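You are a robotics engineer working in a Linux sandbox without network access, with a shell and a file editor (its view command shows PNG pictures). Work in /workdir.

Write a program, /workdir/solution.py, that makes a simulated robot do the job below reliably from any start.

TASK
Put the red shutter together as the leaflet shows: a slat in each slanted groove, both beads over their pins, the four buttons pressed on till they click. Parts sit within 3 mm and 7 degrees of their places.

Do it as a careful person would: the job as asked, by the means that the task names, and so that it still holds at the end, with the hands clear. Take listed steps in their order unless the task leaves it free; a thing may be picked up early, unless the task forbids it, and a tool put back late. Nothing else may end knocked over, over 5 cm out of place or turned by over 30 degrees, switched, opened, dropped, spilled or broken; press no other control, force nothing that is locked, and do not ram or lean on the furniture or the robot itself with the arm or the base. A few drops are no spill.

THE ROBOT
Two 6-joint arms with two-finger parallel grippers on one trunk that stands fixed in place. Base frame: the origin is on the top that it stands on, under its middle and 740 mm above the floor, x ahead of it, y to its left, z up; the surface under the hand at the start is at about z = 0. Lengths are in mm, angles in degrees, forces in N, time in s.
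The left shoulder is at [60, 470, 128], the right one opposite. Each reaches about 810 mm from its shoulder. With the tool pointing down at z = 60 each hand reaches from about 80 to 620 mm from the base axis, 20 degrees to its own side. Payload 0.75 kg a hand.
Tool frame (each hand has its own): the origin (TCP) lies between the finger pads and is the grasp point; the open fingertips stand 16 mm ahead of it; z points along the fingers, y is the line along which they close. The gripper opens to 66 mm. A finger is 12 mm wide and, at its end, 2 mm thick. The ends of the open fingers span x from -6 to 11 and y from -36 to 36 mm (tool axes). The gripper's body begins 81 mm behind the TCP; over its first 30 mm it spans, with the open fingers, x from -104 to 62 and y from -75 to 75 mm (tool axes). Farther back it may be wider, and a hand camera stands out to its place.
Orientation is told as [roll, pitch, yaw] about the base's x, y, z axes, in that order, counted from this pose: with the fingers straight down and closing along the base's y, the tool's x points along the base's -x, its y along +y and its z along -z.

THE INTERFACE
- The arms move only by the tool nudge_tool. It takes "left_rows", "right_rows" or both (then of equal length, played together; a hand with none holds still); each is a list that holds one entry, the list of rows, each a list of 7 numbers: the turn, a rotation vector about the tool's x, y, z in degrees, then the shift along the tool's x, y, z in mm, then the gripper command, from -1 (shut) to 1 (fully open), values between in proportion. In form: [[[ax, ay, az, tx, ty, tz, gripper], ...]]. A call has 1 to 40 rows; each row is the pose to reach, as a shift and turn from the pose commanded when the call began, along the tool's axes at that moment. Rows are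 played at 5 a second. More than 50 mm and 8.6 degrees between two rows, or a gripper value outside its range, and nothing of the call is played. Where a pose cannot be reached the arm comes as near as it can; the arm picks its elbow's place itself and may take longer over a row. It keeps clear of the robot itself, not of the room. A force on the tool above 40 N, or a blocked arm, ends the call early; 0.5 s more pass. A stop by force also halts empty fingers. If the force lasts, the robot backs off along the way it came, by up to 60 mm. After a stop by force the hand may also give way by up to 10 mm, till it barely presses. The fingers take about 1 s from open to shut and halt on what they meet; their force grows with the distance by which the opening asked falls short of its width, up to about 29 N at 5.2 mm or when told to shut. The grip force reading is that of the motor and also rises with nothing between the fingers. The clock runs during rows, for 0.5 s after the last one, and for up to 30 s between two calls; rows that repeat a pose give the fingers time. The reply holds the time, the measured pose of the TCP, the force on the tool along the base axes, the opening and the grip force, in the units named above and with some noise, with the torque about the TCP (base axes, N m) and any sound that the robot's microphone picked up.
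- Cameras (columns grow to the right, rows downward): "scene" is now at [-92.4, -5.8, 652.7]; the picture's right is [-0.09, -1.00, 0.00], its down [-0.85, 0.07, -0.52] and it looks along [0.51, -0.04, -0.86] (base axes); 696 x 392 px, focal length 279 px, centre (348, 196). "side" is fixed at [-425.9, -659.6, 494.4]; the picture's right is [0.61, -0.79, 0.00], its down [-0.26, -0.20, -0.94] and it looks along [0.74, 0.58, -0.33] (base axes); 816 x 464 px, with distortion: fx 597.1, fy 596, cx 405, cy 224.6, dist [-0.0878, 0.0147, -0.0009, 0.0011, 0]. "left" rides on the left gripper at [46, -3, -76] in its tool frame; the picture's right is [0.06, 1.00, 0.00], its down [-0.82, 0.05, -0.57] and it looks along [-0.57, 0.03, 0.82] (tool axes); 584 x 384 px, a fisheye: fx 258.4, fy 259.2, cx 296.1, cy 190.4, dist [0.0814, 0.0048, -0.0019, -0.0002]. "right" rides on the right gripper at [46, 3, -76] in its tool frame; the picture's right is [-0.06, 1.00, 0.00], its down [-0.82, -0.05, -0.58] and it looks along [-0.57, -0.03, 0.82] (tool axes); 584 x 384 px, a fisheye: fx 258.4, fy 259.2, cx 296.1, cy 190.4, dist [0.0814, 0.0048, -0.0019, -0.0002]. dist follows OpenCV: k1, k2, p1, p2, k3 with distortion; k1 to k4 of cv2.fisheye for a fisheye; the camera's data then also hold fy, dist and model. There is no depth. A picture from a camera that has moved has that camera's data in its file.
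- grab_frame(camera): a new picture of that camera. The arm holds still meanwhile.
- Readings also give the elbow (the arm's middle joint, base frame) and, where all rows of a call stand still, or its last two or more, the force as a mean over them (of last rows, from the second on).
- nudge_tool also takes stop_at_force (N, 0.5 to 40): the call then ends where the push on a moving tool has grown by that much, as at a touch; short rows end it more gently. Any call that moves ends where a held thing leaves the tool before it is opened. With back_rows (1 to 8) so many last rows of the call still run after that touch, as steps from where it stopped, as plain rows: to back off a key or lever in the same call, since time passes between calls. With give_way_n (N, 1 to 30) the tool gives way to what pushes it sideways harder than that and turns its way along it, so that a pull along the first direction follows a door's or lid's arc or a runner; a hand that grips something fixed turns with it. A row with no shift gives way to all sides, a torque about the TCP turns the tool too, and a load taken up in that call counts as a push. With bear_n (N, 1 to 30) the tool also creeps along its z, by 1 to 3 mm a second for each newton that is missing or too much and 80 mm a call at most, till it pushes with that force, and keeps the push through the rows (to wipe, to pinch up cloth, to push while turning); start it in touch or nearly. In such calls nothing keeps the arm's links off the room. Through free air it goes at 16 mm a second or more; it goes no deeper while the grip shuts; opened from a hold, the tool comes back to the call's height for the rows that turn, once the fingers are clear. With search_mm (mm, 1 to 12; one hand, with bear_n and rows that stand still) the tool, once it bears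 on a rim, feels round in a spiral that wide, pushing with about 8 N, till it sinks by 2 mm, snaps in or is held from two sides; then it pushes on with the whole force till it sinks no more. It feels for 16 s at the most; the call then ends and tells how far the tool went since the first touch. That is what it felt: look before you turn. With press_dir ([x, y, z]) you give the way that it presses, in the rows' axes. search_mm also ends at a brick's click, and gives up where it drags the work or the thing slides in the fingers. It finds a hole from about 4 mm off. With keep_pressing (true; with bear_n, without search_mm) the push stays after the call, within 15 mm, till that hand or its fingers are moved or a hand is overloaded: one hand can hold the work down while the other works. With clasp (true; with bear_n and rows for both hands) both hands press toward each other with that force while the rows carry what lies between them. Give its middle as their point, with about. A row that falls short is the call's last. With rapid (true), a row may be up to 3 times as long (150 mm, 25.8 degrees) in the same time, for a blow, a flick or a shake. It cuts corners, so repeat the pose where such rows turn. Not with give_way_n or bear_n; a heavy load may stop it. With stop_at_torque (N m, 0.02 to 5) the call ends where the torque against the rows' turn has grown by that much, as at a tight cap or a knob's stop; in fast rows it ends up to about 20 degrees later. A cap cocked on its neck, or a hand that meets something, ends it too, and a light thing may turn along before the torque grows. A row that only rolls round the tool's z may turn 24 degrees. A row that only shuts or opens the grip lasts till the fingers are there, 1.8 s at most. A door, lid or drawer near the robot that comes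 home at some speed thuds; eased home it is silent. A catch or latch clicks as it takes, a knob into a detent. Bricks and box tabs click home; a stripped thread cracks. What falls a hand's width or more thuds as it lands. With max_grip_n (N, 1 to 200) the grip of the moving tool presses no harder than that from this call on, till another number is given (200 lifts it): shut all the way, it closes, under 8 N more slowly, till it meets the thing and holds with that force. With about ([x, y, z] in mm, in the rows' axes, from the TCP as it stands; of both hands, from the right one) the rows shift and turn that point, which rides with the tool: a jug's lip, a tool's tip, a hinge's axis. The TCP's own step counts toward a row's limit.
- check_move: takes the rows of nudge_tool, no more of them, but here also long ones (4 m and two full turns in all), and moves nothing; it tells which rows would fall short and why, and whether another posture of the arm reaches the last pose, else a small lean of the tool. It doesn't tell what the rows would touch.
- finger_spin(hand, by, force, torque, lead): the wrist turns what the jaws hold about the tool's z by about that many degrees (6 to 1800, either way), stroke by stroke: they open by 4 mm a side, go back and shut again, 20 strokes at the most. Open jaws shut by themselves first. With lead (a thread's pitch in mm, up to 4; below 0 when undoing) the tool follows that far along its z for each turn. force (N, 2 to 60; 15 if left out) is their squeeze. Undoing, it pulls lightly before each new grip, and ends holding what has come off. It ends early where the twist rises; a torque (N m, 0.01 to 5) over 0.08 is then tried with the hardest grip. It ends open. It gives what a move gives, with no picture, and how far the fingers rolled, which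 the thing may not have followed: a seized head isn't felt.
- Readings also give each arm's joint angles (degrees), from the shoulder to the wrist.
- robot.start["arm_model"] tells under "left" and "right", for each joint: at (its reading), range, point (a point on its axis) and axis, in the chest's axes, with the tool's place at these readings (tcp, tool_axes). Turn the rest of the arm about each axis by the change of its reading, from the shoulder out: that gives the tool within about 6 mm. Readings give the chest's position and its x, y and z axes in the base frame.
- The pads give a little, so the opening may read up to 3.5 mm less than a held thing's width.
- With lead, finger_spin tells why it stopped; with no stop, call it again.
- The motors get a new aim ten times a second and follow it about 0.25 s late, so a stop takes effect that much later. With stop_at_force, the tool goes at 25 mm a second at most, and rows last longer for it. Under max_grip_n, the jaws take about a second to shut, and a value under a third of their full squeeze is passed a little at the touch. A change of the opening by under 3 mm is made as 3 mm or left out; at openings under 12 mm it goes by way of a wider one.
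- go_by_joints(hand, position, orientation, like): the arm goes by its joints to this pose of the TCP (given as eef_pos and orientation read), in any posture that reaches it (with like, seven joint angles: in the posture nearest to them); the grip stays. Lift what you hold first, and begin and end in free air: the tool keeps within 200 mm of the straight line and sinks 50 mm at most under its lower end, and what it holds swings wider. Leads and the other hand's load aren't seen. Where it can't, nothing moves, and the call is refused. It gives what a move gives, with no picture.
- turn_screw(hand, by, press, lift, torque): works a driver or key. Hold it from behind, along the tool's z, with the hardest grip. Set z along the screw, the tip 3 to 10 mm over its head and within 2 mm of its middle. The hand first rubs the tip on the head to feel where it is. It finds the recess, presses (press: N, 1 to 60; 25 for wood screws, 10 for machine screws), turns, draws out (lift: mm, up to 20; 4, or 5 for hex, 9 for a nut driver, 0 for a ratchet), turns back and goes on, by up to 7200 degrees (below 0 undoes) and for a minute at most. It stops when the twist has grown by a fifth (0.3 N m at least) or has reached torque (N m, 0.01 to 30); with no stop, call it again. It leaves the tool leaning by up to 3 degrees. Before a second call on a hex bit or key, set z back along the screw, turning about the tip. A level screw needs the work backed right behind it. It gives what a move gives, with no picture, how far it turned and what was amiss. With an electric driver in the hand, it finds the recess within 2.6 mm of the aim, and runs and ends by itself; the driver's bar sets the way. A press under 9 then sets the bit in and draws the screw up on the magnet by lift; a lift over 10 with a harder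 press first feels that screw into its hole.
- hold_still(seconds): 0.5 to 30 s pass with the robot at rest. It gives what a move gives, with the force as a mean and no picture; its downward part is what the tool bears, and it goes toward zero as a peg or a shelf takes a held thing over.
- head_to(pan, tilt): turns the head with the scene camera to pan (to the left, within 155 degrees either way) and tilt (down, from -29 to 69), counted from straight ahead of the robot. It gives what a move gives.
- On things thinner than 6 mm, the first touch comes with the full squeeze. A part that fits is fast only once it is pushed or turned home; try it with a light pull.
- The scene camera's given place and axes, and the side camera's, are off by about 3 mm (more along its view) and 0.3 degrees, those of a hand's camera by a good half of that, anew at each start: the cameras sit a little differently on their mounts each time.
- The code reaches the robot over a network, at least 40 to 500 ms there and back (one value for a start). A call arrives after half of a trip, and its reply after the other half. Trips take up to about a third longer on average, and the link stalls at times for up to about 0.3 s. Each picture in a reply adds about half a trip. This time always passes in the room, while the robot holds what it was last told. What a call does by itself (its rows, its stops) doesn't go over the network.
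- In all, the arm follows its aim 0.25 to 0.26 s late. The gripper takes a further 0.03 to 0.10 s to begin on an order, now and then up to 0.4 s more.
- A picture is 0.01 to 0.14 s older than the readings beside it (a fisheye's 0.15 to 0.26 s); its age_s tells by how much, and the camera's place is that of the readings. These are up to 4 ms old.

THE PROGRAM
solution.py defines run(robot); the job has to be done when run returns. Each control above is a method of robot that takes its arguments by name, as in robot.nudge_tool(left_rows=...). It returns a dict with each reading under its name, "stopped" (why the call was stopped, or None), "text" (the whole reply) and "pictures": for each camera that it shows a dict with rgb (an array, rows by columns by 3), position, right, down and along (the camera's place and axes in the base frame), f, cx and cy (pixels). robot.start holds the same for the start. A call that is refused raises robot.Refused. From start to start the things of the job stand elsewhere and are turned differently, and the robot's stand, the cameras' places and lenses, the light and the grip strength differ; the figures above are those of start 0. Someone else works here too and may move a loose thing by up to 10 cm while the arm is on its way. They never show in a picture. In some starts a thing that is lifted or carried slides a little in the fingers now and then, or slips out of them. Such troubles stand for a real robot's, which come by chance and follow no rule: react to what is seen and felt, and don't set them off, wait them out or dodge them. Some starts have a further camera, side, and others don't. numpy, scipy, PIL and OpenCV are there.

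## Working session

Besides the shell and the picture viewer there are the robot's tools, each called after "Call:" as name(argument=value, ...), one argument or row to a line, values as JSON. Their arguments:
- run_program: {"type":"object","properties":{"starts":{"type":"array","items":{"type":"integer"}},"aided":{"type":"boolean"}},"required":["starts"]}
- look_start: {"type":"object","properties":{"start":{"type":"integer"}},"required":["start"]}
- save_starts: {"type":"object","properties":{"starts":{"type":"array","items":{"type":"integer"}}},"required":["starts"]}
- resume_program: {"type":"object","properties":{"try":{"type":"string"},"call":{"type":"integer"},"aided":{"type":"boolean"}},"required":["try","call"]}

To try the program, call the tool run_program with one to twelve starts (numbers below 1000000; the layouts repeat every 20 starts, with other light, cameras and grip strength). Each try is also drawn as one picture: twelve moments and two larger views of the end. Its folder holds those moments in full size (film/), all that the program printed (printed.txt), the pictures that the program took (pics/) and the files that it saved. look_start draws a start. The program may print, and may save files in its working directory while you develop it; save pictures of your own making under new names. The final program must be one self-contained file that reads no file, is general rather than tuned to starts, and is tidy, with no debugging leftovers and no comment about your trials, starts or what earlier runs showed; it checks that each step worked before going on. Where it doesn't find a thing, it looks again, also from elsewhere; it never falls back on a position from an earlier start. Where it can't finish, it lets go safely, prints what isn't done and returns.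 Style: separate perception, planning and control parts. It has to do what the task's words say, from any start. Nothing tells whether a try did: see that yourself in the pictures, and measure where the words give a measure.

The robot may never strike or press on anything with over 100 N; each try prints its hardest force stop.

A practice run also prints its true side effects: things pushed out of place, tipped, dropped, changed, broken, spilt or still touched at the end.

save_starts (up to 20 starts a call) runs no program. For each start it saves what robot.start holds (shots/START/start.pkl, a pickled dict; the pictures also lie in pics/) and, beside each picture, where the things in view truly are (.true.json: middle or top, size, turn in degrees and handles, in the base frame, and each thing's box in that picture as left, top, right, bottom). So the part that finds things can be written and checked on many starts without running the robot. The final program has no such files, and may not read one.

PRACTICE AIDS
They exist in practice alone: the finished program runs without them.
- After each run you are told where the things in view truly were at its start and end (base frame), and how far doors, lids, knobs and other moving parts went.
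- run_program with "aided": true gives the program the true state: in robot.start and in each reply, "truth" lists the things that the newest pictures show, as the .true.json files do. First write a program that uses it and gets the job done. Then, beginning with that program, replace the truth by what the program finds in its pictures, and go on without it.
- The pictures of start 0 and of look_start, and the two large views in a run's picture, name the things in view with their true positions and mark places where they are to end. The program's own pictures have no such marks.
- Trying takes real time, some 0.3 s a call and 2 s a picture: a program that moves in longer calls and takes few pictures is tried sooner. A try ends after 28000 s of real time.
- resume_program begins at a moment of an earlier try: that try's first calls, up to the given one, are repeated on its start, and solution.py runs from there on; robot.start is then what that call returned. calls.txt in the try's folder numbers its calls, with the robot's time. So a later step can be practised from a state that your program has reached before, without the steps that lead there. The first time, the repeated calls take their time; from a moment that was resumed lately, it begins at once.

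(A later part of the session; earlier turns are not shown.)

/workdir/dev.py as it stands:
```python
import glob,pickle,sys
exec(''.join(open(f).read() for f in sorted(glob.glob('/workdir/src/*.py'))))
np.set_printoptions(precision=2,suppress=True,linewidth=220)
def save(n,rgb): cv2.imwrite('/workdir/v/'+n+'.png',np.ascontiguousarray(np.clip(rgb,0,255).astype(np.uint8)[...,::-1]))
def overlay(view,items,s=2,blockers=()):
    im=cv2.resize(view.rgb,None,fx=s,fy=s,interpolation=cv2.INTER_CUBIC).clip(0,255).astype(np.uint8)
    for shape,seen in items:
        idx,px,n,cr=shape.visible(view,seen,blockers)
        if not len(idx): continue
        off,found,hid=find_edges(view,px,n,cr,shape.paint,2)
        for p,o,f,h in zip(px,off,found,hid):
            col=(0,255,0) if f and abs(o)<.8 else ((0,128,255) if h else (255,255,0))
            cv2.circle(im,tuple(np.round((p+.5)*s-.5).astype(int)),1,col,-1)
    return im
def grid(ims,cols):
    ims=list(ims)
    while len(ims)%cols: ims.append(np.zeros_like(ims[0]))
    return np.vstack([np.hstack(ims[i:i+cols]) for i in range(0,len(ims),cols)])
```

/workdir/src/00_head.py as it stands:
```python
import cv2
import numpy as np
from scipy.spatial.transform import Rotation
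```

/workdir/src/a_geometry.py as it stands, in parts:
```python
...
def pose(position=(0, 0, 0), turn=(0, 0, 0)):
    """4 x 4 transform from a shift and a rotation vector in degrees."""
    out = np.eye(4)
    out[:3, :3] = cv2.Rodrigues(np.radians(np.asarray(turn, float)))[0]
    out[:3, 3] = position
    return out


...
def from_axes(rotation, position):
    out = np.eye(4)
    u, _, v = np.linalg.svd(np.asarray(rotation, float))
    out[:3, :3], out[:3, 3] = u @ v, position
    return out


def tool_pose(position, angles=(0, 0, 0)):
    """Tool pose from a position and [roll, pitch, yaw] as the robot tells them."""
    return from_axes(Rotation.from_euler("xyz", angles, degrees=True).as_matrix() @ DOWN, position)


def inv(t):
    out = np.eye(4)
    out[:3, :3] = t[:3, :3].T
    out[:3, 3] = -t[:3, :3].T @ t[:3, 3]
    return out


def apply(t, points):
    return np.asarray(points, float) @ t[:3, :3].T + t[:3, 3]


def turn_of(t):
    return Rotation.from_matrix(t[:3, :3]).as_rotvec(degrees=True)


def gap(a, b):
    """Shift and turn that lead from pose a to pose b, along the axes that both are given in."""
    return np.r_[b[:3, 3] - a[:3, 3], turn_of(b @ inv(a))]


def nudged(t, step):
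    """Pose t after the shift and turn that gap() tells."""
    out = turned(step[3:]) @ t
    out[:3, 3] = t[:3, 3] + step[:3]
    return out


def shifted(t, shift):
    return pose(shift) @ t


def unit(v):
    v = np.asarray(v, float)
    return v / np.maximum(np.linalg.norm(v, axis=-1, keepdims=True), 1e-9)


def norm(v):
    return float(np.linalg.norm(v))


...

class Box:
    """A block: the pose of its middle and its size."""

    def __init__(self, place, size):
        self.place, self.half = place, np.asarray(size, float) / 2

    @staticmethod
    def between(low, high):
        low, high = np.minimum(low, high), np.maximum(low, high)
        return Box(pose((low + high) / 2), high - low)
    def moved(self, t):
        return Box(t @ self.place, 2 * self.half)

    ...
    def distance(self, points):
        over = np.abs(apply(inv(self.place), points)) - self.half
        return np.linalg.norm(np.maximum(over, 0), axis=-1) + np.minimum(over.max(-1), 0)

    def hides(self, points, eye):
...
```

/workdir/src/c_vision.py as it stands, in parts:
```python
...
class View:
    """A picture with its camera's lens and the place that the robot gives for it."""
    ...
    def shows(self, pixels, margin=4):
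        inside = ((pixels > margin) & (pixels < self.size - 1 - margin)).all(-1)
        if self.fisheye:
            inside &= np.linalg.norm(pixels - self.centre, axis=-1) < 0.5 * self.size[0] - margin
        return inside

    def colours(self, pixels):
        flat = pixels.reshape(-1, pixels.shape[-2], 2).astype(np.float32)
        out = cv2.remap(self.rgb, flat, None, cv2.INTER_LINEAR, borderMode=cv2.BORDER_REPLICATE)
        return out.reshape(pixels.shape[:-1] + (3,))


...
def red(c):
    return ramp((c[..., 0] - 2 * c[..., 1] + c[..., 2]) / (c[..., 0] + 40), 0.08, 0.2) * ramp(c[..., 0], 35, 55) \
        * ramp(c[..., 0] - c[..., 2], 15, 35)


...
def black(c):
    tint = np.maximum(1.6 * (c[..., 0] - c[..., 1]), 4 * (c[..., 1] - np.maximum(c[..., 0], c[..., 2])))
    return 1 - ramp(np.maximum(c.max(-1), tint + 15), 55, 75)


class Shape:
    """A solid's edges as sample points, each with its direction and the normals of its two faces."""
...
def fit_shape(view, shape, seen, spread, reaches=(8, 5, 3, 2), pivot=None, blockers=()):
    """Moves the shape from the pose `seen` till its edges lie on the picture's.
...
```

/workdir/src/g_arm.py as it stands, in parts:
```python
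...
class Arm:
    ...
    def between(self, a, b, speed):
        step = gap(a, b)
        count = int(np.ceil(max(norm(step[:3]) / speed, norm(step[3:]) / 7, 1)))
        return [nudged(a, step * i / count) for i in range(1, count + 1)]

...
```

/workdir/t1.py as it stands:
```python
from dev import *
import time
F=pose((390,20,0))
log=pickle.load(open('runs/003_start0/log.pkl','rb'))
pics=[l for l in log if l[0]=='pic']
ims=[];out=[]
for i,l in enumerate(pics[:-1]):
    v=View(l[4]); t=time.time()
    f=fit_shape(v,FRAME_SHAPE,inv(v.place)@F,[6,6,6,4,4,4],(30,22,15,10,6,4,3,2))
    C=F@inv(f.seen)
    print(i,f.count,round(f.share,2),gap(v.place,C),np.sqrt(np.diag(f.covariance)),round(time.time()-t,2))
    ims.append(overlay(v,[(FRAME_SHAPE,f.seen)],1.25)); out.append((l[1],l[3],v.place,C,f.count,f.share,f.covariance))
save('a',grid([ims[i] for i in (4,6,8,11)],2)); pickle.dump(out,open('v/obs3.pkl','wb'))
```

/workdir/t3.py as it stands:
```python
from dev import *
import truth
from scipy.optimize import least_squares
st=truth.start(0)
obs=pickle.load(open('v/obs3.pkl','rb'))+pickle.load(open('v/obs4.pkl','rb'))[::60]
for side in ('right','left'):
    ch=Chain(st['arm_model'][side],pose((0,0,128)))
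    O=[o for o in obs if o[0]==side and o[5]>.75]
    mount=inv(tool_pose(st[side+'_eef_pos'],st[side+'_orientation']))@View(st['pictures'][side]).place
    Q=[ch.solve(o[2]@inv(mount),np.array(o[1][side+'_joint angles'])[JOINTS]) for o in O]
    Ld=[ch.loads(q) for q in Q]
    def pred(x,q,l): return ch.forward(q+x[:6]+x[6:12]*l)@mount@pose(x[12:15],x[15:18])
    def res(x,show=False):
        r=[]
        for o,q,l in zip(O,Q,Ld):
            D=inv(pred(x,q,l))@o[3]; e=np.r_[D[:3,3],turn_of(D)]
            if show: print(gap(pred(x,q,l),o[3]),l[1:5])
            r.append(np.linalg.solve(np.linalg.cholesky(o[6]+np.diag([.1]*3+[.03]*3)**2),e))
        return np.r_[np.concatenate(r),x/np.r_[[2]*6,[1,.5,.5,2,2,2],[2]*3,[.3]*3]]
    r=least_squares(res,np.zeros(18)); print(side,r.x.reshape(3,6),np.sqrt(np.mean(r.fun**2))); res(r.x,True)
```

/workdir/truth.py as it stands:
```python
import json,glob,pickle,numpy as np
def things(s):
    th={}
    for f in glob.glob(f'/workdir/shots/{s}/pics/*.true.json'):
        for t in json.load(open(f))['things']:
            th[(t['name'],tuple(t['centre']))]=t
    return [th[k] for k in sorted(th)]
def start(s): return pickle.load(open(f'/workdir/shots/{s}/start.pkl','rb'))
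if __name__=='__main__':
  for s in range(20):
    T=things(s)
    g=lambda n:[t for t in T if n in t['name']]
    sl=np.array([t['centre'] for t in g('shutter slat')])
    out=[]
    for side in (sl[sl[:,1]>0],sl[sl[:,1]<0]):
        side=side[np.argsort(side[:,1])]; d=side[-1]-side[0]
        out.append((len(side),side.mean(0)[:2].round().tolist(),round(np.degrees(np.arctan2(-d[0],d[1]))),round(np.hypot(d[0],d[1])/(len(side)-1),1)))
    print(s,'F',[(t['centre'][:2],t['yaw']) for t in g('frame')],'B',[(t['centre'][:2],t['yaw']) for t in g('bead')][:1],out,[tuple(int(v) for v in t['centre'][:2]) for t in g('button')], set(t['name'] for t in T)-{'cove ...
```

View /workdir/v/a.png

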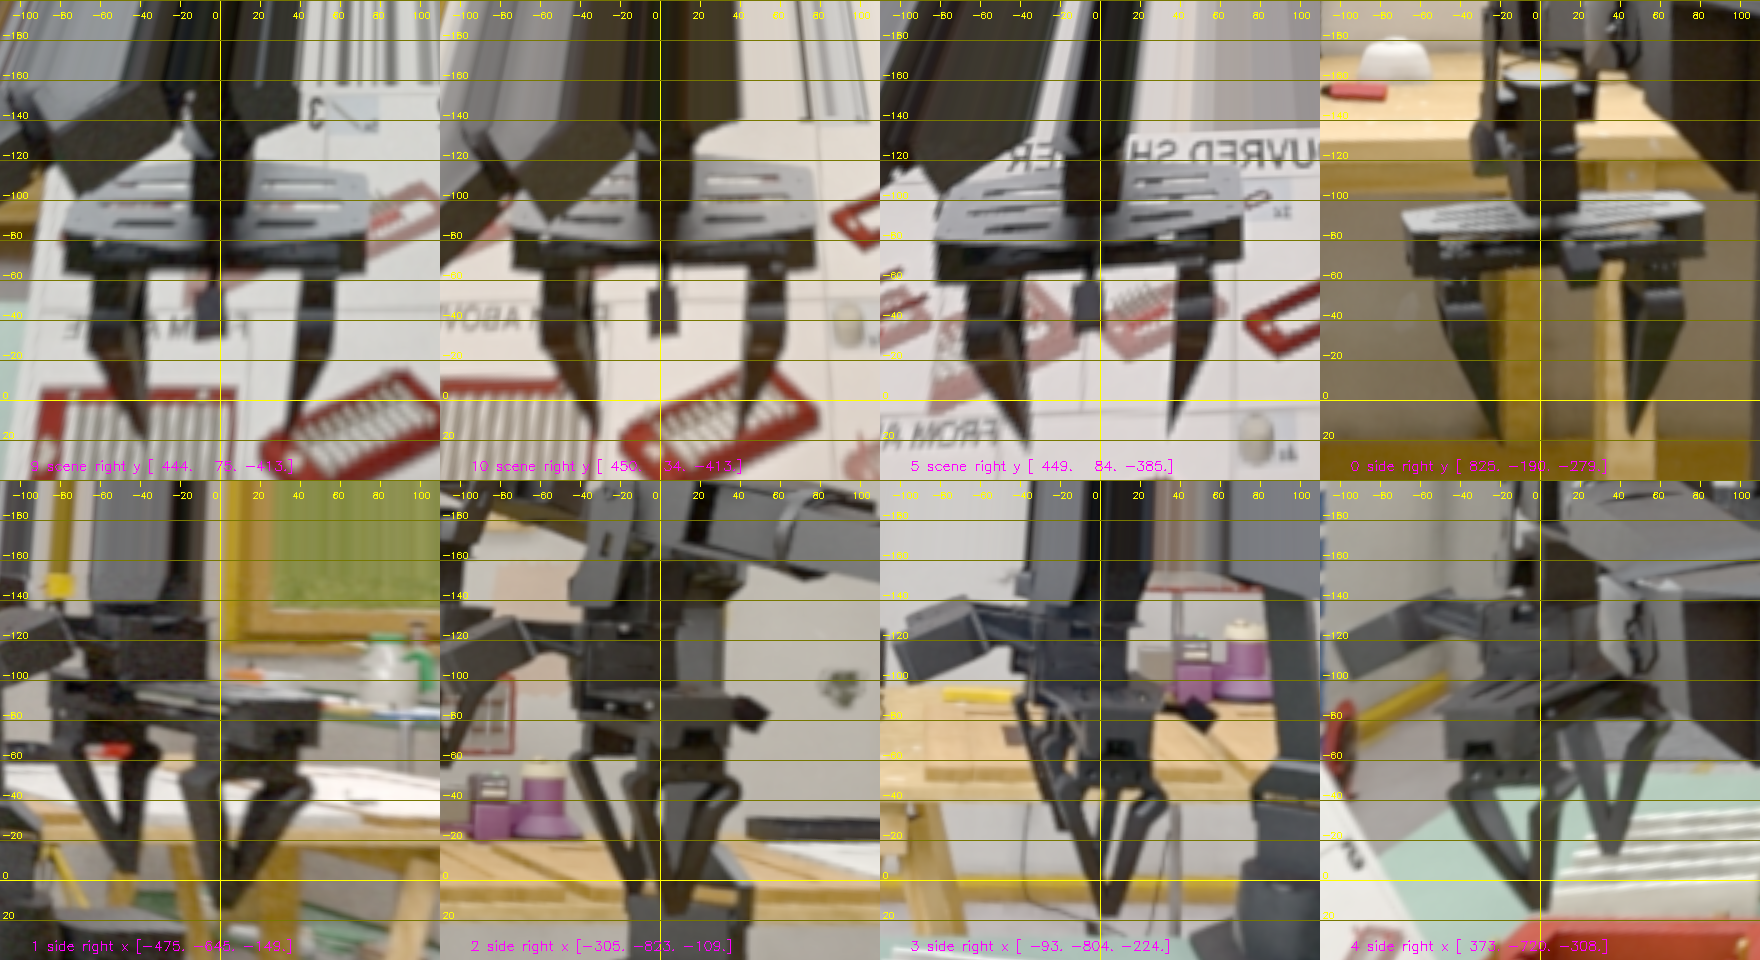

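```bash
cd /workdir
cat > src/b_parts.py <<'E'

# ============================== the kit ==============================
# Frame axes: origin on the table under its middle, y along it and away from the heart, z up.
# A part's axes: origin in its middle, x along it, z up as it is to be taken.

FRAME_TOP, FRAME_FOOT = 51.0, 9.0
SLANT = 30.0
MOUTHS = -119.4 + 33.0 * np.arange(9)
SLAT = np.array([158.0, 7.0, 36.0])
BEAD = np.array([350.0, 27.0, 9.0])
BUTTON = np.array([18.0, 18.0, 16.0])
STILE, PIN_SPAN, PIN_TOP = 86.5, 130.0, 70.0
COMB_FLOOR, REST_TOP = 6.0, 12.0
GROOVE_DEPTH = 20.5                     # down the slant, from a groove's mouth to the middle of its slat

GROOVES = [pose((0, y, FRAME_TOP), (SLANT, 0, 0)) @ pose((0, 0, -GROOVE_DEPTH)) for y in MOUTHS]
BEAD_SEATS = [pose((s * STILE, 0, FRAME_TOP + BEAD[2] / 2), (0, 0, 90)) for s in (1, -1)]
BUTTON_SEATS = [pose((s * STILE, t * PIN_SPAN, FRAME_TOP + BEAD[2] + BUTTON[2] / 2)) for s in (1, -1) for t in (-1, 1)]

FRAME_BLOCKS = [Box.between((70 * s, -200, FRAME_FOOT), (100 * s, 200, FRAME_TOP)) for s in (1, -1)] + [
    Box.between((-70, -200, FRAME_FOOT), (70, -135.5, FRAME_TOP)),
    Box.between((-70, 180.4, FRAME_FOOT), (70, 200, FRAME_TOP))]
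PINS = [Box(pose((*seat[:2, 3], (FRAME_TOP + PIN_TOP) / 2)), (6, 6, PIN_TOP - FRAME_TOP)) for seat in BUTTON_SEATS]
LEAFLET = Box(pose((193, 0, 135), (0, 29, 0)), (6, 414, 310))       # it stands somewhere along y

E
cat > src/d_shapes.py <<'E'

def frame_shape():
    top, foot, edges = FRAME_TOP, FRAME_FOOT, []
    outer, inner, deep, first, last = 99.65, 70.27, 80.18, -135.5, 180.4
    for s in (1, -1):
        edges += [((outer * s, -200, top), (outer * s, 200, top), Z, s * X),
                  ((outer * s, -165, foot), (outer * s, 165, foot), -Z, s * X),
                  ((-outer, 199.7 * s, top), (outer, 199.7 * s, top), Z, s * Y),
                  ((inner * s, first, foot), (inner * s, 160, foot), -Z, -s * X)]
        corners = np.r_[first, np.c_[MOUTHS - 6.5, MOUTHS + 6.5].ravel(), last]
        edges += [((inner * s, a, top), (inner * s, b, top), Z, -s * X) for a, b in corners.reshape(-1, 2)]
        for y in MOUTHS:
            edges += [((inner * s, y - 6.5, top), (deep * s, y - 6.5, top), Z, Y + Z),
                      ((inner * s, y + 6.5, top), (deep * s, y + 6.5, top), Z, -Y),
                      ((deep * s, y - 6.5, top), (deep * s, y + 6.5, top), Z, -s * X)]
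    edges += [((-inner, first, top), (inner, first, top), Z, Y), ((-inner, last, top), (inner, last, top), Z, -Y),
              ((-inner, first, foot), (inner, first, foot), -Z, Y)]
    return Shape(edges, red, FRAME_BLOCKS)


def block_edges(size):
    half, edges = np.asarray(size) / 2, []
    for k in range(3):
        along, first, second = np.roll(np.eye(3), -k, 0)
        for s, t in ((1, 1), (1, -1), (-1, 1), (-1, -1)):
            middle = (s * first + t * second) * half
            edges.append((middle - along * half, middle + along * half, s * first, t * second))
    return edges


FRAME_SHAPE = frame_shape()
SLAT_SHAPE = Shape(block_edges(SLAT), pale)
BEAD_SHAPE = Shape(block_edges(BEAD), red)

E
cat > src/d_x_search.py <<'E'

class Plan:
    """A picture redrawn as seen from straight above, for one height: a square of the table."""

    def __init__(self, view, middle, side, height, step):
        self.middle, self.step, self.height = np.asarray(middle, float)[:2], step, height
        self.count = int(side / step) // 2 * 2 + 1
        spread = (np.arange(self.count) - self.count // 2) * step
        x, y = np.meshgrid(self.middle[0] + spread, self.middle[1] + spread)
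        self.points = np.stack([x, y, np.full_like(x, height)], -1)
        local = apply(inv(view.place), self.points)
        pixels = view.pixels(local)
        self.rgb = view.colours(pixels)
        self.known = (view.shows(pixels, 1) & (local[..., 2] > 0)) * (1 - black(self.rgb))

    def turned(self, image, yaw):
        turn = cv2.getRotationMatrix2D((self.count // 2,) * 2, float(yaw), 1)
        return cv2.warpAffine(np.float32(image), turn, (self.count, self.count))

    def place(self, row, column, yaw):
        offset = (np.array([column, row]) - self.count // 2) * self.step
        return pose((*self.middle, self.height), (0, 0, yaw)) @ pose((*offset, 0))

    def mean(self, image, length, width, ahead=0.0, aside=0.0):
        """At each place, the mean over a strip that lies ahead of it and aside."""
        size = tuple(int(max(1, round(s / self.step)) // 2 * 2 + 1) for s in (length, width))
        shift = (-int(round(aside / self.step)), -int(round(ahead / self.step)))
        return np.roll(cv2.blur(image, size, borderType=cv2.BORDER_CONSTANT), shift, (0, 1))

    def bars(self, value, length, width, least, yaws=range(-90, 90, 3)):
        """Bars of this size within which the value is higher than all round: their poses, best first."""
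        found = []
        for yaw in yaws:
            known, image = self.turned(self.known, yaw), self.turned(value * self.known, yaw)
            strip = lambda *s: (self.mean(image, *s) + 1e-4) / (self.mean(known, *s) + 1e-2)
            thirds = [strip(length / 3, 0.6 * width, a * length / 3) for a in (-1, 0, 1)]
            inside = (np.minimum.reduce(thirds) + sum(thirds) / 3) / 2
            sides = np.maximum(*[strip(length, 4, 0, s * (width / 2 + 5)) for s in (1, -1)])
            ends = sum(strip(12, 0.6 * width, s * (length / 2 + 8)) for s in (1, -1)) / 2
            score = inside - 0.75 * sides - 0.25 * ends
            peaks = (score > least) & (score >= cv2.dilate(score, np.ones((7, 15))))
            found += [(score[r, c], self.place(r, c, yaw)) for r, c in np.argwhere(peaks)]
        kept = []
        for score, place in sorted(found, key=lambda item: -item[0]):
            apart = [np.abs(apply(inv(other), place[:3, 3])) for _, other in kept]
            if all(a[0] > 0.8 * length or a[1] > width / 2 + 12 for a in apart):
                kept.append((score, place))
        return kept


def whiteness(rgb):
    return np.log(np.clip(rgb.min(-1), 60, None) / 60) * (1 - red(rgb))


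def spot_frame(view):
    """The frame's rough pose: the best place for a red ring with a broad end."""
    plan, best = Plan(view, (330, 0), 1000, FRAME_TOP, 4), (0, None)
    for yaw in range(-21, 22, 3):
        paint = plan.turned(red(plan.rgb), yaw)
        ring = [plan.mean(paint, 24, 390, s * 85, 0) for s in (1, -1)]
        ring += [plan.mean(paint, 140, 56, 0, -168), plan.mean(paint, 140, 14, 0, 190)]
        around = [plan.mean(paint, 12, 390, 110, 0), plan.mean(paint, 70, 280, -30, 22)]
        around += [plan.mean(paint, 190, 16, 0, s * 212) for s in (1, -1)]
        score = (sum(ring) - sum(around)) / 4
        row, column = np.unravel_index(score.argmax(), score.shape)
        if score[row, column] > best[0]:
            best = (score[row, column], shifted(plan.place(row, column, yaw), -Z * FRAME_TOP))
    return best
E
cat > t8.py <<'E'
from dev import *
import truth,time
for k in range(20):
    st=truth.start(k); v=View(st['pictures']['scene']); T=truth.things(k)
    fr=[t for t in T if 'frame' in t['name']]
    c=np.array(fr[0]['centre'][:2]+[0]) if fr else np.array([390,20,0.])
    t=time.time(); sc,F=spot_frame(v)
    f=fit_shape(v,FRAME_SHAPE,inv(v.place)@F,[6,6,3,.4,.4,2],(5,3,2),pivot=inv(v.place)@F)
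    F=v.place@f.seen
    p=Plan(v,(300,0),1300,42,2); bars=p.bars(whiteness(p.rgb),158,7,.12)
    S=np.array([t['centre'] for t in T if 'shutter slat' in t['name']])
    hit=[(round(float(s),2),round(np.linalg.norm(S[:,:2]-b[:2,3],axis=1).min())) for s,b in bars]
    p=Plan(v,(300,0),1300,21,3); bb=p.bars(red(p.rgb),350,27,.4)
    B=np.array([t['centre'] for t in T if 'bead' in t['name']])
    print(k,round(float(sc),2),gap(pose(c),F),f.count,round(f.share,2),hit[:12],[(round(float(s),2),round(np.linalg.norm(B[:,:2]-b[:2,3],axis=1).min())) for s,b in bb],round(time.time()-t,1))
E
python3 t8.py
```

```text
0 0.93 [-0.44 -3.57 -2.23 -0.01  0.09 -0.02] 695 0.95 [(0.77, 3), (0.74, 3), (0.73, 7), (0.72, 7), (0.7, 7), (0.68, 7), (0.56, 6), (0.44, 6), (0.37, 5), (0.32, 515), (0.31, 512), (0.31, 334)] [(0.92, 4), (0.86, 5), (0.43, 185)] 7.3
1 0.93 [ 1.7   3.13 -0.95  0.   -0.07  0.44] 662 0.96 [(0.91, 5), (0.81, 3), (0.8, 3), (0.78, 5), (0.76, 4), (0.75, 4), (0.67, 3), (0.64, 5), (0.46, 3), (0.4, 205), (0.36, 180), (0.36, 410)] [(0.67, 1), (0.44, 552), (0.42, 275)] 6.4
2 0.95 [ 8.07  0.34 -0.67  0.02 -0.07 -0.11] 690 0.96 [(0.82, 5), (0.79, 2), (0.78, 7), (0.75, 5), (0.71, 7), (0.71, 8), (0.62, 5), (0.5, 8), (0.46, 4), (0.35, 608), (0.32, 514), (0.32, 333)] [(0.75, 8), (0.72, 7), (0.41, 282)] 6.1
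3 0.95 [ 5.91  0.71  0.27 -0.19 -0.08  0.42] 658 0.96 [(0.75, 2), (0.69, 8), (0.68, 2), (0.65, 9), (0.65, 3), (0.63, 2), (0.62, 1), (0.61, 9), (0.58, 7), (0.38, 206), (0.35, 311), (0.35, 329)] [(0.65, 5), (0.58, 4)] 6.9
4 0.94 [-0.11 -2.74 -0.38 -0.02  0.13 -0.23] 634 0.97 [(0.83, 4), (0.79, 5), (0.78, 12), (0.73, 4), (0.71, 4), (0.64, 5), (0.58, 5), (0.48, 14), (0.4, 451), (0.4, 5), (0.35, 295), (0.33, 345)] [(0.98, 1), (0.97, 2)] 6.8
5 0.96 [ 1.65 -1.63 -2.03 -0.03  0.08  0.1 ] 724 0.97 [(0.92, 2), (0.84, 4), (0.84, 2), (0.76, 3), (0.75, 4), (0.7, 2), (0.67, 4), (0.53, 4), (0.47, 416), (0.44, 1), (0.43, 167), (0.41, 236)] [(0.81, 2), (0.65, 1)] 10.1
6 0.95 [-0.7   1.63 -1.97  0.15  0.23 -0.02] 682 0.99 [(0.84, 4), (0.81, 1), (0.81, 7), (0.8, 5), (0.78, 1), (0.73, 2), (0.57, 3), (0.54, 1), (0.48, 329), (0.4, 2), (0.39, 272), (0.35, 332)] [(0.69, 4), (0.59, 4)] 5.3
7 0.94 [-47.18 -51.72  -0.48   0.09  -0.04  -0.22] 686 0.95 [(0.7, 5), (0.69, 4), (0.68, 3), (0.68, 4), (0.65, 1), (0.6, 2), (0.6, 1), (0.54, 4), (0.52, 5), (0.35, 387), (0.32, 351), (0.31, 408)] [(0.82, 2), (0.54, 3), (0.41, 191)] 6.6
8 0.94 [ 2.71 -1.25  0.59  0.03 -0.02 -0.07] 644 0.95 [(0.67, 4), (0.66, 4), (0.63, 2), (0.63, 5), (0.59, 2), (0.54, 4), (0.5, 305), (0.45, 3), (0.39, 3), (0.36, 684), (0.34, 5), (0.32, 471)] [(0.46, 1), (0.43, 4)] 5.1
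9 0.93 [-0.47  1.99 -2.78 -0.03  0.12  0.01] 640 0.97 [(0.77, 5), (0.76, 4), (0.71, 3), (0.71, 4), (0.67, 5), (0.62, 6), (0.61, 4), (0.6, 3), (0.38, 5), (0.36, 447), (0.31, 242), (0.31, 505)] [(0.66, 4), (0.4, 4)] 4.8
10 0.95 [-0.67  2.17  3.31 -0.    0.01  0.09] 638 0.97 [(0.69, 3), (0.65, 3), (0.63, 3), (0.52, 552), (0.51, 4), (0.51, 2), (0.49, 4), (0.32, 212), (0.32, 266), (0.31, 448), (0.3, 39), (0.29, 363)] [(0.72, 2), (0.54, 3)] 4.9
11 0.94 [-3.39 -3.65  0.05  0.05  0.2  -0.12] 680 0.95 [(0.75, 4), (0.71, 5), (0.7, 6), (0.68, 8), (0.68, 6), (0.66, 6), (0.63, 8), (0.62, 4), (0.42, 265), (0.41, 6), (0.38, 256), (0.37, 374)] [(0.49, 6), (0.44, 399)] 7.5
12 0.93 [ 4.02  6.94 -2.84  0.06  0.05  0.57] 674 0.96 [(0.77, 10), (0.75, 10), (0.73, 5), (0.71, 10), (0.66, 4), (0.66, 4), (0.64, 4), (0.6, 4), (0.35, 10), (0.35, 527), (0.34, 340), (0.34, 288)] [(0.53, 5)] 6.5
13 0.96 [ 9.81 -0.15 -0.34  0.06 -0.25  0.05] 662 0.96 [(0.87, 7), (0.8, 9), (0.8, 7), (0.75, 8), (0.68, 9), (0.65, 9), (0.65, 11), (0.53, 8), (0.4, 10), (0.39, 306), (0.34, 528), (0.33, 568)] [(0.61, 6), (0.59, 7)] 5.7
14 0.92 [ 6.64  0.74 -1.75  0.16  0.16  0.14] 679 0.92 [(0.84, 6), (0.83, 6), (0.74, 5), (0.74, 5), (0.72, 6), (0.66, 6), (0.57, 5), (0.56, 7), (0.52, 4), (0.39, 509), (0.36, 587), (0.35, 468)] [(0.65, 4), (0.57, 2), (0.53, 593), (0.43, 169)] 5.2
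15 0.93 [-1.31 -5.11 -3.74  0.05  0.16 -0.17] 782 0.97 [(0.75, 8), (0.73, 9), (0.71, 9), (0.61, 8), (0.6, 4), (0.56, 5), (0.52, 5), (0.46, 6), (0.41, 358), (0.4, 312), (0.39, 303), (0.38, 339)] [(0.83, 6), (0.61, 5)] 7.3
16 0.94 [-0.33 -4.41 -1.07  0.1  -0.02 -0.22] 707 0.95 [(0.72, 6), (0.7, 6), (0.69, 6), (0.69, 5), (0.67, 6), (0.61, 7), (0.58, 6), (0.55, 5), (0.49, 4), (0.35, 715), (0.33, 404), (0.31, 482)] [(0.63, 3), (0.62, 6)] 7.6
17 0.94 [-3.21 -1.76 -2.04  0.13  0.26 -0.11] 706 0.96 [(0.76, 8), (0.72, 9), (0.69, 7), (0.6, 8), (0.6, 7), (0.56, 6), (0.56, 6), (0.55, 239), (0.55, 7), (0.44, 12), (0.36, 214), (0.35, 274)] [(0.63, 5), (0.6, 5)] 7.6
18 0.93 [-4.3   0.67 -4.67  0.15  0.33  0.01] 649 0.96 [(0.84, 8), (0.83, 7), (0.81, 9), (0.76, 12), (0.7, 7), (0.68, 11), (0.62, 20), (0.6, 9), (0.57, 10), (0.43, 346), (0.35, 265), (0.34, 299)] [(0.56, 7)] 6.2
19 0.9 [-1.91  4.65 -1.02  0.21  0.22  0.2 ] 600 0.93 [(0.87, 5), (0.83, 5), (0.82, 5), (0.8, 6), (0.77, 4), (0.71, 5), (0.69, 4), (0.67, 6), (0.44, 4), (0.34, 311), (0.33, 498), (0.32, 653)] [(0.53, 6), (0.47, 4)] 4.6
```

```bash
cd /workdir && python3 t1.py >/dev/null && python3 t3.py | grep -A3 -E "^(left|right)" | cut -c1-160; python3 - <<'E'
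import pickle
l=pickle.load(open('/workdir/runs/003_start0/log.pkl','rb'))
print([x for x in l if x[0]=='pic'][3][3]['text'] if 'text' in [x for x in l if x[0]=='pic'][3][3] else [x for x in l if x[0]=='pic'][3][3].keys())
E
head -c 1500 runs/003_start0/calls.txt
```

```text
right [[-1.14 -0.33  0.11  3.37  0.08 -1.59]
 [ 0.    0.01  0.03  0.12 -0.13 -0.  ]
 [ 0.77 -0.6  -2.16 -0.    0.03 -0.04]] 1.3739539533987237
[ 0.3   0.68  0.04 -0.16 -0.19 -0.09] [5.02 3.35 0.01 0.01]
--
left [[-0.93  0.99 -1.8   0.86  2.09 -1.2 ]
 [ 0.   -0.06  0.28 -0.02 -1.29  0.  ]
 [-0.58  2.06 -2.39 -0.24 -0.11 -0.03]] 1.3252661524271716
[ 0.25 -1.73 -2.27 -0.3   0.11  0.01] [ 4.75  3.34 -0.   -0.01]
clock: 18.7
left_eef_pos: [300.9, 418.9, 258.9]
left_orientation: [-0.2, 0.3, -0.1]
left_wrist_force: [3.3, -1.2, 1.4]
left_mean force: [2.03, -0.67, 0.72]
left_ft_torque: [0.06, 0.09, 0.02]
left_width: 65.9
left_grasp_force: 0.0
left_joint angles: [11.8, -20.9, 0.0, 105.4, 0.3, 95.8, 11.6]
left_elbow: [9.1, 481.0, 430.0]
right_eef_pos: [399.3, -124.7, 98.9]
right_orientation: [-1.4, 0.5, -0.2]
right_wrist_force: [9.6, 9.7, 0.4]
right_mean force: [9.48, 9.75, 0.3]
right_ft_torque: [-0.16, 0.15, -0.03]
right_width: 65.9
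right_grasp_force: 0.0
right_joint angles: [45.7, 28.6, 0.0, 73.7, -0.6, 79.1, 46.0]
right_elbow: [197.1, -330.1, 362.9]
chest position: [-0.1, 0.0, 128.1]
chest axes: [[1.0, 0.0, 0.0], [0.0, 1.0, 0.0], [0.0, 0.0, 1.0]]
head pan, tilt: [-4.9, 59.0]
1 1.6 s nudge_tool
2 3.5 s nudge_tool
3 5.3 s nudge_tool
4 6.7 s hold_still
5 7.2 s grab_frame
6 9.3 s nudge_tool
7 10.8 s hold_still
8 11.2 s grab_frame
9 13.3 s nudge_tool
10 14.7 s hold_still
11 15.1 s grab_frame
12 17.3 s nudge_tool
13 18.7 s hold_still
14 19.1 s grab_frame
15 20.9 s nudge_tool
16 22.3 s hold_still
17 22.7 s grab_frame
18 24.5 s nudge_tool
19 25.9 s hold_still
20 26.3 s grab_frame
21 28.7 s nudge_tool
22 30.1 s hold_still
23 30.5 s grab_frame
24 32.9 s nudge_tool
25 34.3 s hold_still
26 34.8 s grab_frame
27 36.5 s nudge_tool
28 38.0 s hold_still
29 38.4 s grab_frame
30 40.2 s nudge_tool
31 41.6 s hold_still
32 42.0 s grab_frame
33 45.2 s nudge_tool
34 46.6 s hold_still
35 47.0 s grab_frame
36 49.2 s nudge_tool
37 50.6 s hold_still
38 51.0 s grab_frame
39 54.8 s nudge_tool
40 56.2 s hold_still
41 56.6 s grab_frame
42 58.8 s nudge_tool
43 60.2 s hold_still
44 60.7 s grab_frame
45 62.6 s nudge_tool
46 64.1 s hold_still
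47 64.5 s grab_frame
48 67.0 s nudge_tool
49 68.5 s hold_still
50 68.9 s grab_frame
51 70.4 s nudge_tool
52 71.9 s hold_still
53 72.3 s grab_frame
54 76.1 s nudge_tool
55 77.5 s hold_still
56 77.9 s grab_frame
57 80.0 s nudge_tool
58 81.5 s hold_still
59 81.9 s grab_frame
60 83.7 s nudge_tool
61 85.1 s hold_still
62 85.5 s grab_frame
63 89.3 s nudge_tool
64 91.2 s nudge_tool
65 92.7 s hold_still
66 93.1 s grab_frame
67 94.6 s nudge_tool
68 96.1 s hold_still
69 96.5 s grab_frame
70 99.1 s nudge_tool
71 100.5 s hold_still
72 100.9 s grab_frame
7
```

```bash
cd /workdir && cat > src/e_kinematics.py <<'E'

# ============================== planning ==============================

JOINTS = [0, 1, 3, 4, 5, 6]                 # the readings hold a seventh joint that never moves


class Chain:
    """Forward and inverse kinematics of one arm, in the base frame."""

    def __init__(self, model, chest):
        self.home = np.array(model["at"])[JOINTS]
        self.limits = np.array(model["range"])[JOINTS]
        self.axes = unit(np.array(model["axis"])[JOINTS]) @ chest[:3, :3].T
        self.points = apply(chest, np.array(model["point"])[JOINTS])
        self.tool = chest @ from_axes(np.array(model["tool_axes"]).T, model["tcp"])
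        self.shoulder, elbow, wrist = self.points[[1, 2, 4]]
        self.upper, self.fore, self.hand = norm(elbow - self.shoulder), norm(wrist - elbow), norm(self.tool[:3, 3] - wrist)
        self.home_fold = self.fold(wrist)

    def frames(self, q):
        """The tool's pose, and each joint's axis and a point on it."""
        t, axes, points = np.eye(4), np.empty((6, 3)), np.empty((6, 3))
        for j in range(6):
            axes[j], points[j] = t[:3, :3] @ self.axes[j], apply(t, self.points[j])
            step = turned(self.axes[j] * (q[j] - self.home[j]))
            step[:3, 3] = self.points[j] - step[:3, :3] @ self.points[j]
            t = t @ step
        return t @ self.tool, axes, points

    def forward(self, q):
        return self.frames(q)[0]

    def jacobian(self, q):
        tool, axes, points = self.frames(q)
        return tool, np.vstack([np.radians(np.cross(axes, tool[:3, 3] - points)).T, axes.T])

    def fold(self, wrist):
        """Bearing, lean of the upper arm and bend of the elbow that bring the wrist to this point."""
        way = wrist - self.shoulder
        span = np.clip(norm(way), 30, self.upper + self.fore - 0.1)
        lean = np.arccos(way[2] / norm(way)) - np.arccos((self.upper ** 2 + span ** 2 - self.fore ** 2) / (2 * self.upper * span))
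        bend = np.arccos((span ** 2 - self.upper ** 2 - self.fore ** 2) / (2 * self.upper * self.fore))
        return np.degrees([np.arctan2(way[1], way[0]) * np.sign(self.axes[0, 2]), lean, bend])

    def posture(self, target):
        """Joint angles for this pose, with the elbow up and the wrist bent forward; or None."""
        wrist = target[:3, 3] - self.hand * target[:3, 2]
        if norm(wrist - self.shoulder) > self.upper + self.fore - 1:
            return None
        q = np.r_[self.home[:3] + self.fold(wrist) - self.home_fold, 0, 0, 0]
        straight, axes, _ = self.frames(q)
        signs = np.sign([axes[3] @ straight[:3, 2], axes[4] @ straight[:3, 1], axes[5] @ straight[:3, 2]])
        turn = Rotation.from_matrix(straight[:3, :3].T @ target[:3, :3] @ turned((0, 1e-3, 0))[:3, :3])
        q[3:] = turn.as_euler("ZYZ", degrees=True) * signs
        if q[4] < 0:
            q[3:] = q[3] + 180, -q[4], q[5] + 180
        return self.solve(target, (q + 180) % 360 - 180)

    def solve(self, target, q):
        """Joint angles near q that give this pose, or None."""
        q, scale = np.array(q, float), np.array([1, 1, 1, 4, 4, 4.0])
        for _ in range(25):
            tool, jacobian = self.jacobian(q)
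            error = gap(tool, target) * scale
            if norm(error) < 0.01:
                return q
            jacobian = jacobian * scale[:, None]
            step = np.linalg.solve(jacobian.T @ jacobian + 0.02 * np.eye(6), jacobian.T @ error)
            q += step * min(1, 15 / np.abs(step).max())
        return None

    def ease(self, q):
        """Degrees to the nearest joint limit, stretched elbow or straight wrist."""
        return min((q - self.limits[:, 0]).min(), (self.limits[:, 1] - q).min(),
                   q[2] - self.home[2] + self.home_fold[2] - 12, q[4] - 12)

    def loads(self, q):
        """Roughly the torque of the arm's weight about each joint, in N m."""
        tool, axes, points = self.frames(q)
        masses = [(1, 0.8, 0.3 * points[1] + 0.7 * points[2]), (2, 0.6, 0.5 * (points[2] + points[4])),
                  (4, 0.9, 0.5 * (points[4] + tool[:3, 3]))]
        out = np.zeros(6)
        for last, mass, place in masses:
            arms = np.cross(place - points[:last + 1], -Z * mass * 9.81e-3)
            out[:last + 1] += (arms * axes[:last + 1]).sum(1)
        return out


class Calibration:
    """How an arm truly stands against its readings, learnt from every picture of the frame.

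    The unknowns: each joint's offset, its bending under load, the camera's seat, and the frame's pose."""

    SPREAD = np.array([2.5] * 6 + [0.1, 0.3, 0.4, 1, 1, 0.1] + [1.7, 1.7, 2.2, 0.2, 0.2, 0.2] + [4, 4, 0.4, 0.03, 0.03, 0.15])
    FLOOR = np.diag([0.35] * 3 + [0.07] * 3) ** 2

    def __init__(self, chain, mount):
        self.chain, self.given_mount = chain, mount
        self.values, self.sightings = np.zeros(24), []

    def true(self, read):
        return read + self.values[:6] + self.values[6:12] * self.chain.loads(read)

    def read(self, true):
        return true - self.values[:6] - self.values[6:12] * self.chain.loads(true - self.values[:6])

    def mount(self, values=None):
        values = self.values if values is None else values
        return self.given_mount @ pose(values[12:15], values[15:18])

    def learn(self, read, fit, frame):
        loads = self.chain.loads(read)
        weight = np.linalg.inv(np.linalg.cholesky(fit.covariance + self.FLOOR))

        def misfit(values):
            camera = self.chain.forward(read + values[:6] + values[6:12] * loads) @ self.mount(values)
            off = inv(camera) @ nudged(frame, values[18:]) @ inv(fit.seen)
            return weight @ np.r_[off[:3, 3], turn_of(off)]

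        def slopes():
            return np.stack([misfit(self.values + 0.01 * d) - misfit(self.values) for d in np.eye(24)], 1) / 0.01

        self.sightings.append([misfit, slopes, slopes()])
        for _ in range(3):
            information, pull = np.diag(self.SPREAD ** -2), self.values / self.SPREAD ** 2
            for sighting in self.sightings:
                if len(self.sightings) < 5:
                    sighting[2] = sighting[1]()
                errors = sighting[0](self.values)
                trust = 1 / (1 + errors @ errors / 60) if len(self.sightings) > 4 else 1
                information = information + trust * sighting[2].T @ sighting[2]
                pull = pull + trust * sighting[2].T @ errors
            self.values = self.values - np.linalg.solve(information, pull)

E
cat > src/f_planning.py <<'E'

class Blocked(Exception):
    """A step cannot be done from here."""


def rod(a, b, width):
    along = unit(b - a)
    across = unit(np.cross(along, X if abs(along[2]) > 0.9 else Z))
    return Box(from_axes(np.array([along, across, np.cross(along, across)]).T, (a + b) / 2), (norm(b - a), width, width))


@functools.lru_cache(maxsize=None)
def hand_blocks(opening):
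    """The gripper in its tool's axes: rail, camera, bracket, wrist and the wedges of the fingers."""
    blocks = [Box.between((-27, -76, -97), (27, 76, -68)), Box.between((27, -9, -92), (62, 9, -68)),
              Box.between((-104, -24, -142), (-27, 24, -90)), Box.between((-40, -34, -230), (32, 34, -97))]
    for s in (1, -1):
        for near, far in ((0, 6), (6, 14), (14, 24), (24, 40), (40, 84)):
            grown = min(far, 58)
            blocks.append(Box.between((-4 - 0.42 * grown, s * opening / 2, 16 - near),
                                      (8 + 0.48 * grown, s * (opening / 2 + min(1 + 0.43 * grown, 25)), 16 - far)))
    return blocks


@functools.lru_cache(maxsize=None)
def hand_points(opening):
    return np.vstack([block.surface(16) for block in hand_blocks(opening)])


def arm_blocks(chain, q, opening):
    tool, _, points = chain.frames(q)
    return [rod(points[1], points[2], 90), rod(points[2], points[4], 70)] + [
        block.moved(tool) for block in hand_blocks(round(opening))]


def own_blocks(chains, head):
    """The robot's fixed parts: its camera post and the feet of its arms."""
    blocks = [Box.between((-52, -52, 0), (52, 52, 60)), Box.between((-42, -42, 0), (42, 42, 120)), rod(Z * 90, head, 50)]
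    for chain in chains:
        foot = chain.shoulder * [1, 1, 0]
        for yaw in (0, 45):
            blocks += [Box(pose(foot + Z * height / 2, (0, 0, yaw)), size + (height,))
                       for size, height in (((200, 84), 14), ((84, 200), 14), ((130, 54), 170), ((54, 130), 170))]
    return blocks


class Space:
    """The room as one arm has to mind it, with this opening and this load (a block in the tool's axes)."""

    def __init__(self, chain, blocks, opening, load=None):
        self.chain = chain
        self.points = hand_points(round(opening))
        self.load = np.empty((0, 3)) if load is None else load.surface(12)
        self.back = np.array([inv(block.place) for block in blocks])
        self.half = np.array([block.half for block in blocks])

    def nearest(self, points):
        """How far these points are from the table and the nearest block."""
        middle = points.mean(0)
        reach = np.linalg.norm(points - middle, axis=1).max() + 45
        near = box_distance(self.back[:, :3, :3] @ middle + self.back[:, :3, 3], self.half) < reach
        local = points @ self.back[near, :3, :3].transpose(0, 2, 1) + self.back[near, None, :3, 3]
        return min(points[:, 2].min(), box_distance(local, self.half[near, None]).min(initial=45))

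    def clearance(self, q, with_load=True):
        tool, _, joints = self.chain.frames(q)
        points = apply(tool, np.vstack([self.points, self.load]) if with_load else self.points)
        forearm = joints[2] + np.linspace(0, 1, 9)[:, None] * (joints[4] - joints[2])
        upper = rod(joints[1], joints[2], 80)
        return min(self.nearest(points), self.nearest(forearm) - 32, upper.distance(points).min())

    def allows(self, tool, clearance, ease=4.0, with_load=True):
        """The posture for this pose if it is easy and clear enough, else None."""
        q = self.chain.posture(tool)
        return q if q is not None and self.chain.ease(q) >= ease and self.clearance(q, with_load) >= clearance else None

    def line(self, q, target, step=14.0):
        """Postures along the straight way from q to a pose, or None."""
        begin = self.chain.forward(q)
        way, path = gap(begin, target), [q]
        count = int(np.ceil(max(norm(way[:3]) / step, norm(way[3:]) / 3, 1e-6)))
        for i in range(1, count + 1):
            q = self.chain.solve(nudged(begin, way * i / count), q)
            if q is None or self.chain.ease(q) < min(1, self.chain.ease(path[0]) - 1) or np.abs(q - path[-1]).max() > 20:
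                return None
            path.append(q)
        return path

    @staticmethod
    def swing(a, b):
        return list(np.linspace(a, b, 2 + int(np.abs(b - a).max() / 2)))

    def is_clear(self, path, margin=16.0):
        """Whether the path keeps the margin, or near its ends at least as much room as they have."""
        places = np.array([self.chain.forward(q)[:3, 3] for q in path])
        ends = [self.clearance(path[i]) - 1.5 + 0.2 * np.maximum(np.linalg.norm(places - places[i], axis=1) - 25, 0)
                for i in (0, -1)]
        needed = np.minimum(margin, np.minimum(*ends))
        return all(self.clearance(q) >= least for q, least in zip(path, needed))

    def exits(self, q):
        """Ways out of a posture into freer air: none, or upward and toward the shoulder."""
        yield [q]
        tool = self.chain.forward(q)
        inward = unit((self.chain.shoulder - tool[:3, 3]) * [1, 1, 0])
        for up, back in ((35, 0), (70, 0), (35, 50), (70, 60), (130, 30), (130, 120), (200, 100), (60, -80), (150, -100)):
            path = self.line(q, shifted(tool, Z * up + inward * back))
            if path and self.is_clear(path):
                yield path

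    def route(self, q, goal, by_way_of):
        """A clear path between two postures."""
        direct = self.line(q, self.chain.forward(goal))
        if direct and np.abs(direct[-1] - goal).max() < 5 and self.is_clear(direct):
            return direct
        pairs = sorted(((a, b[::-1]) for b in list(self.exits(goal)) for a in list(self.exits(q))),
                       key=lambda pair: len(pair[0]) + len(pair[1]))
        for middle in [[]] + [[posture] for posture in by_way_of]:
            for out, into in pairs:
                stops = [out[-1]] + middle + [into[0]]
                across = [p for a, b in zip(stops, stops[1:]) for p in self.swing(a, b)]
                if self.is_clear(across):
                    return out + across + into
        raise Blocked("no clear way for the arm")

E
python3 - <<'E'
import re
p='/workdir/src/a_geometry.py'; s=open(p).read()
s=s.replace('''class Box:
''','''def box_distance(local, half):
    over = np.abs(local) - half
    return np.linalg.norm(np.maximum(over, 0), axis=-1) + np.minimum(over.max(-1), 0)


class Box:
''')
s=s.replace('''        over = np.abs(apply(inv(self.place), points)) - self.half
        return np.linalg.norm(np.maximum(over, 0), axis=-1) + np.minimum(over.max(-1), 0)
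''','''        return box_distance(apply(inv(self.place), points), self.half)

    def surface(self, spacing):
        steps = [np.linspace(-1, 1, 1 + int(np.ceil(2 * h / spacing))) for h in self.half]
        grid = np.stack(np.meshgrid(*steps), -1).reshape(-1, 3)
        return apply(self.place, grid[np.abs(grid).max(1) == 1] * self.half)
''')
open(p,'w').write(s)
open('/workdir/src/00_head.py','w').write('import functools\n\nimport cv2\nimport numpy as np\nfrom scipy.spatial.transform import Rotation\n\n')
E
cat > t9.py <<'E'
from dev import *
import truth,time
st=truth.start(3)
for side in ('left','right'):
    ch=Chain(st['arm_model'][side],pose((0,0,128)))
    print(ch.upper,ch.fore,ch.hand,ch.home_fold,ch.home)
    rng=np.random.default_rng(0); bad=0; t=time.time()
    for i in range(200):
        q=rng.uniform([-120,-40,30,-150,15,-170],[120,60,150,150,125,170]); T=ch.forward(q); w=ch.frames(q)[2][4]
        p=ch.posture(T)
        if p is None or np.abs(p-q).max()>.5: bad+=1; print(q,p) if bad<3 else 0
    print(bad,(time.time()-t)/200)
print(len(hand_points(20)))
sp=Space(ch,own_blocks([ch],np.array([-92,0,650.]))+[b.moved(pose((390,0,0))) for b in FRAME_BLOCKS+PINS+[LEAFLET]],20)
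q=ch.posture(tool_pose((390,-100,100),(30,0,0)));t=time.time()
for i in range(100): c=sp.clearance(q)
print(c,(time.time()-t)/100)
E
python3 t9.py
```

```text
305.8841774266855 299.97143197311306 199.82442293173273 [51.34 24.38 60.43] [51.34 13.16 71.66  0.04 96.1  50.97]
[-97.25 -39.51  68.75 147.22  44.12 112.44] None
[ 108.03  -36.95   37.93 -141.66   88.25  -95.12] [ -72.    -11.97   37.95   42.2    67.5  -112.87]
2 0.001139206886291504
305.91634477418825 300.0676257112719 199.82442293173276 [51.63 27.19 51.97] [ 51.64  15.98  63.18   0.04 101.73  51.46]
[-97.25 -39.51  68.75 147.22  44.12 112.44] None
[ 108.03  -36.95   37.93 -141.66   88.25  -95.12] [ -72.01  -11.94   37.92   42.21   67.51 -112.87]
2 0.0016917729377746583
756
13.0 0.00119551420211792
```

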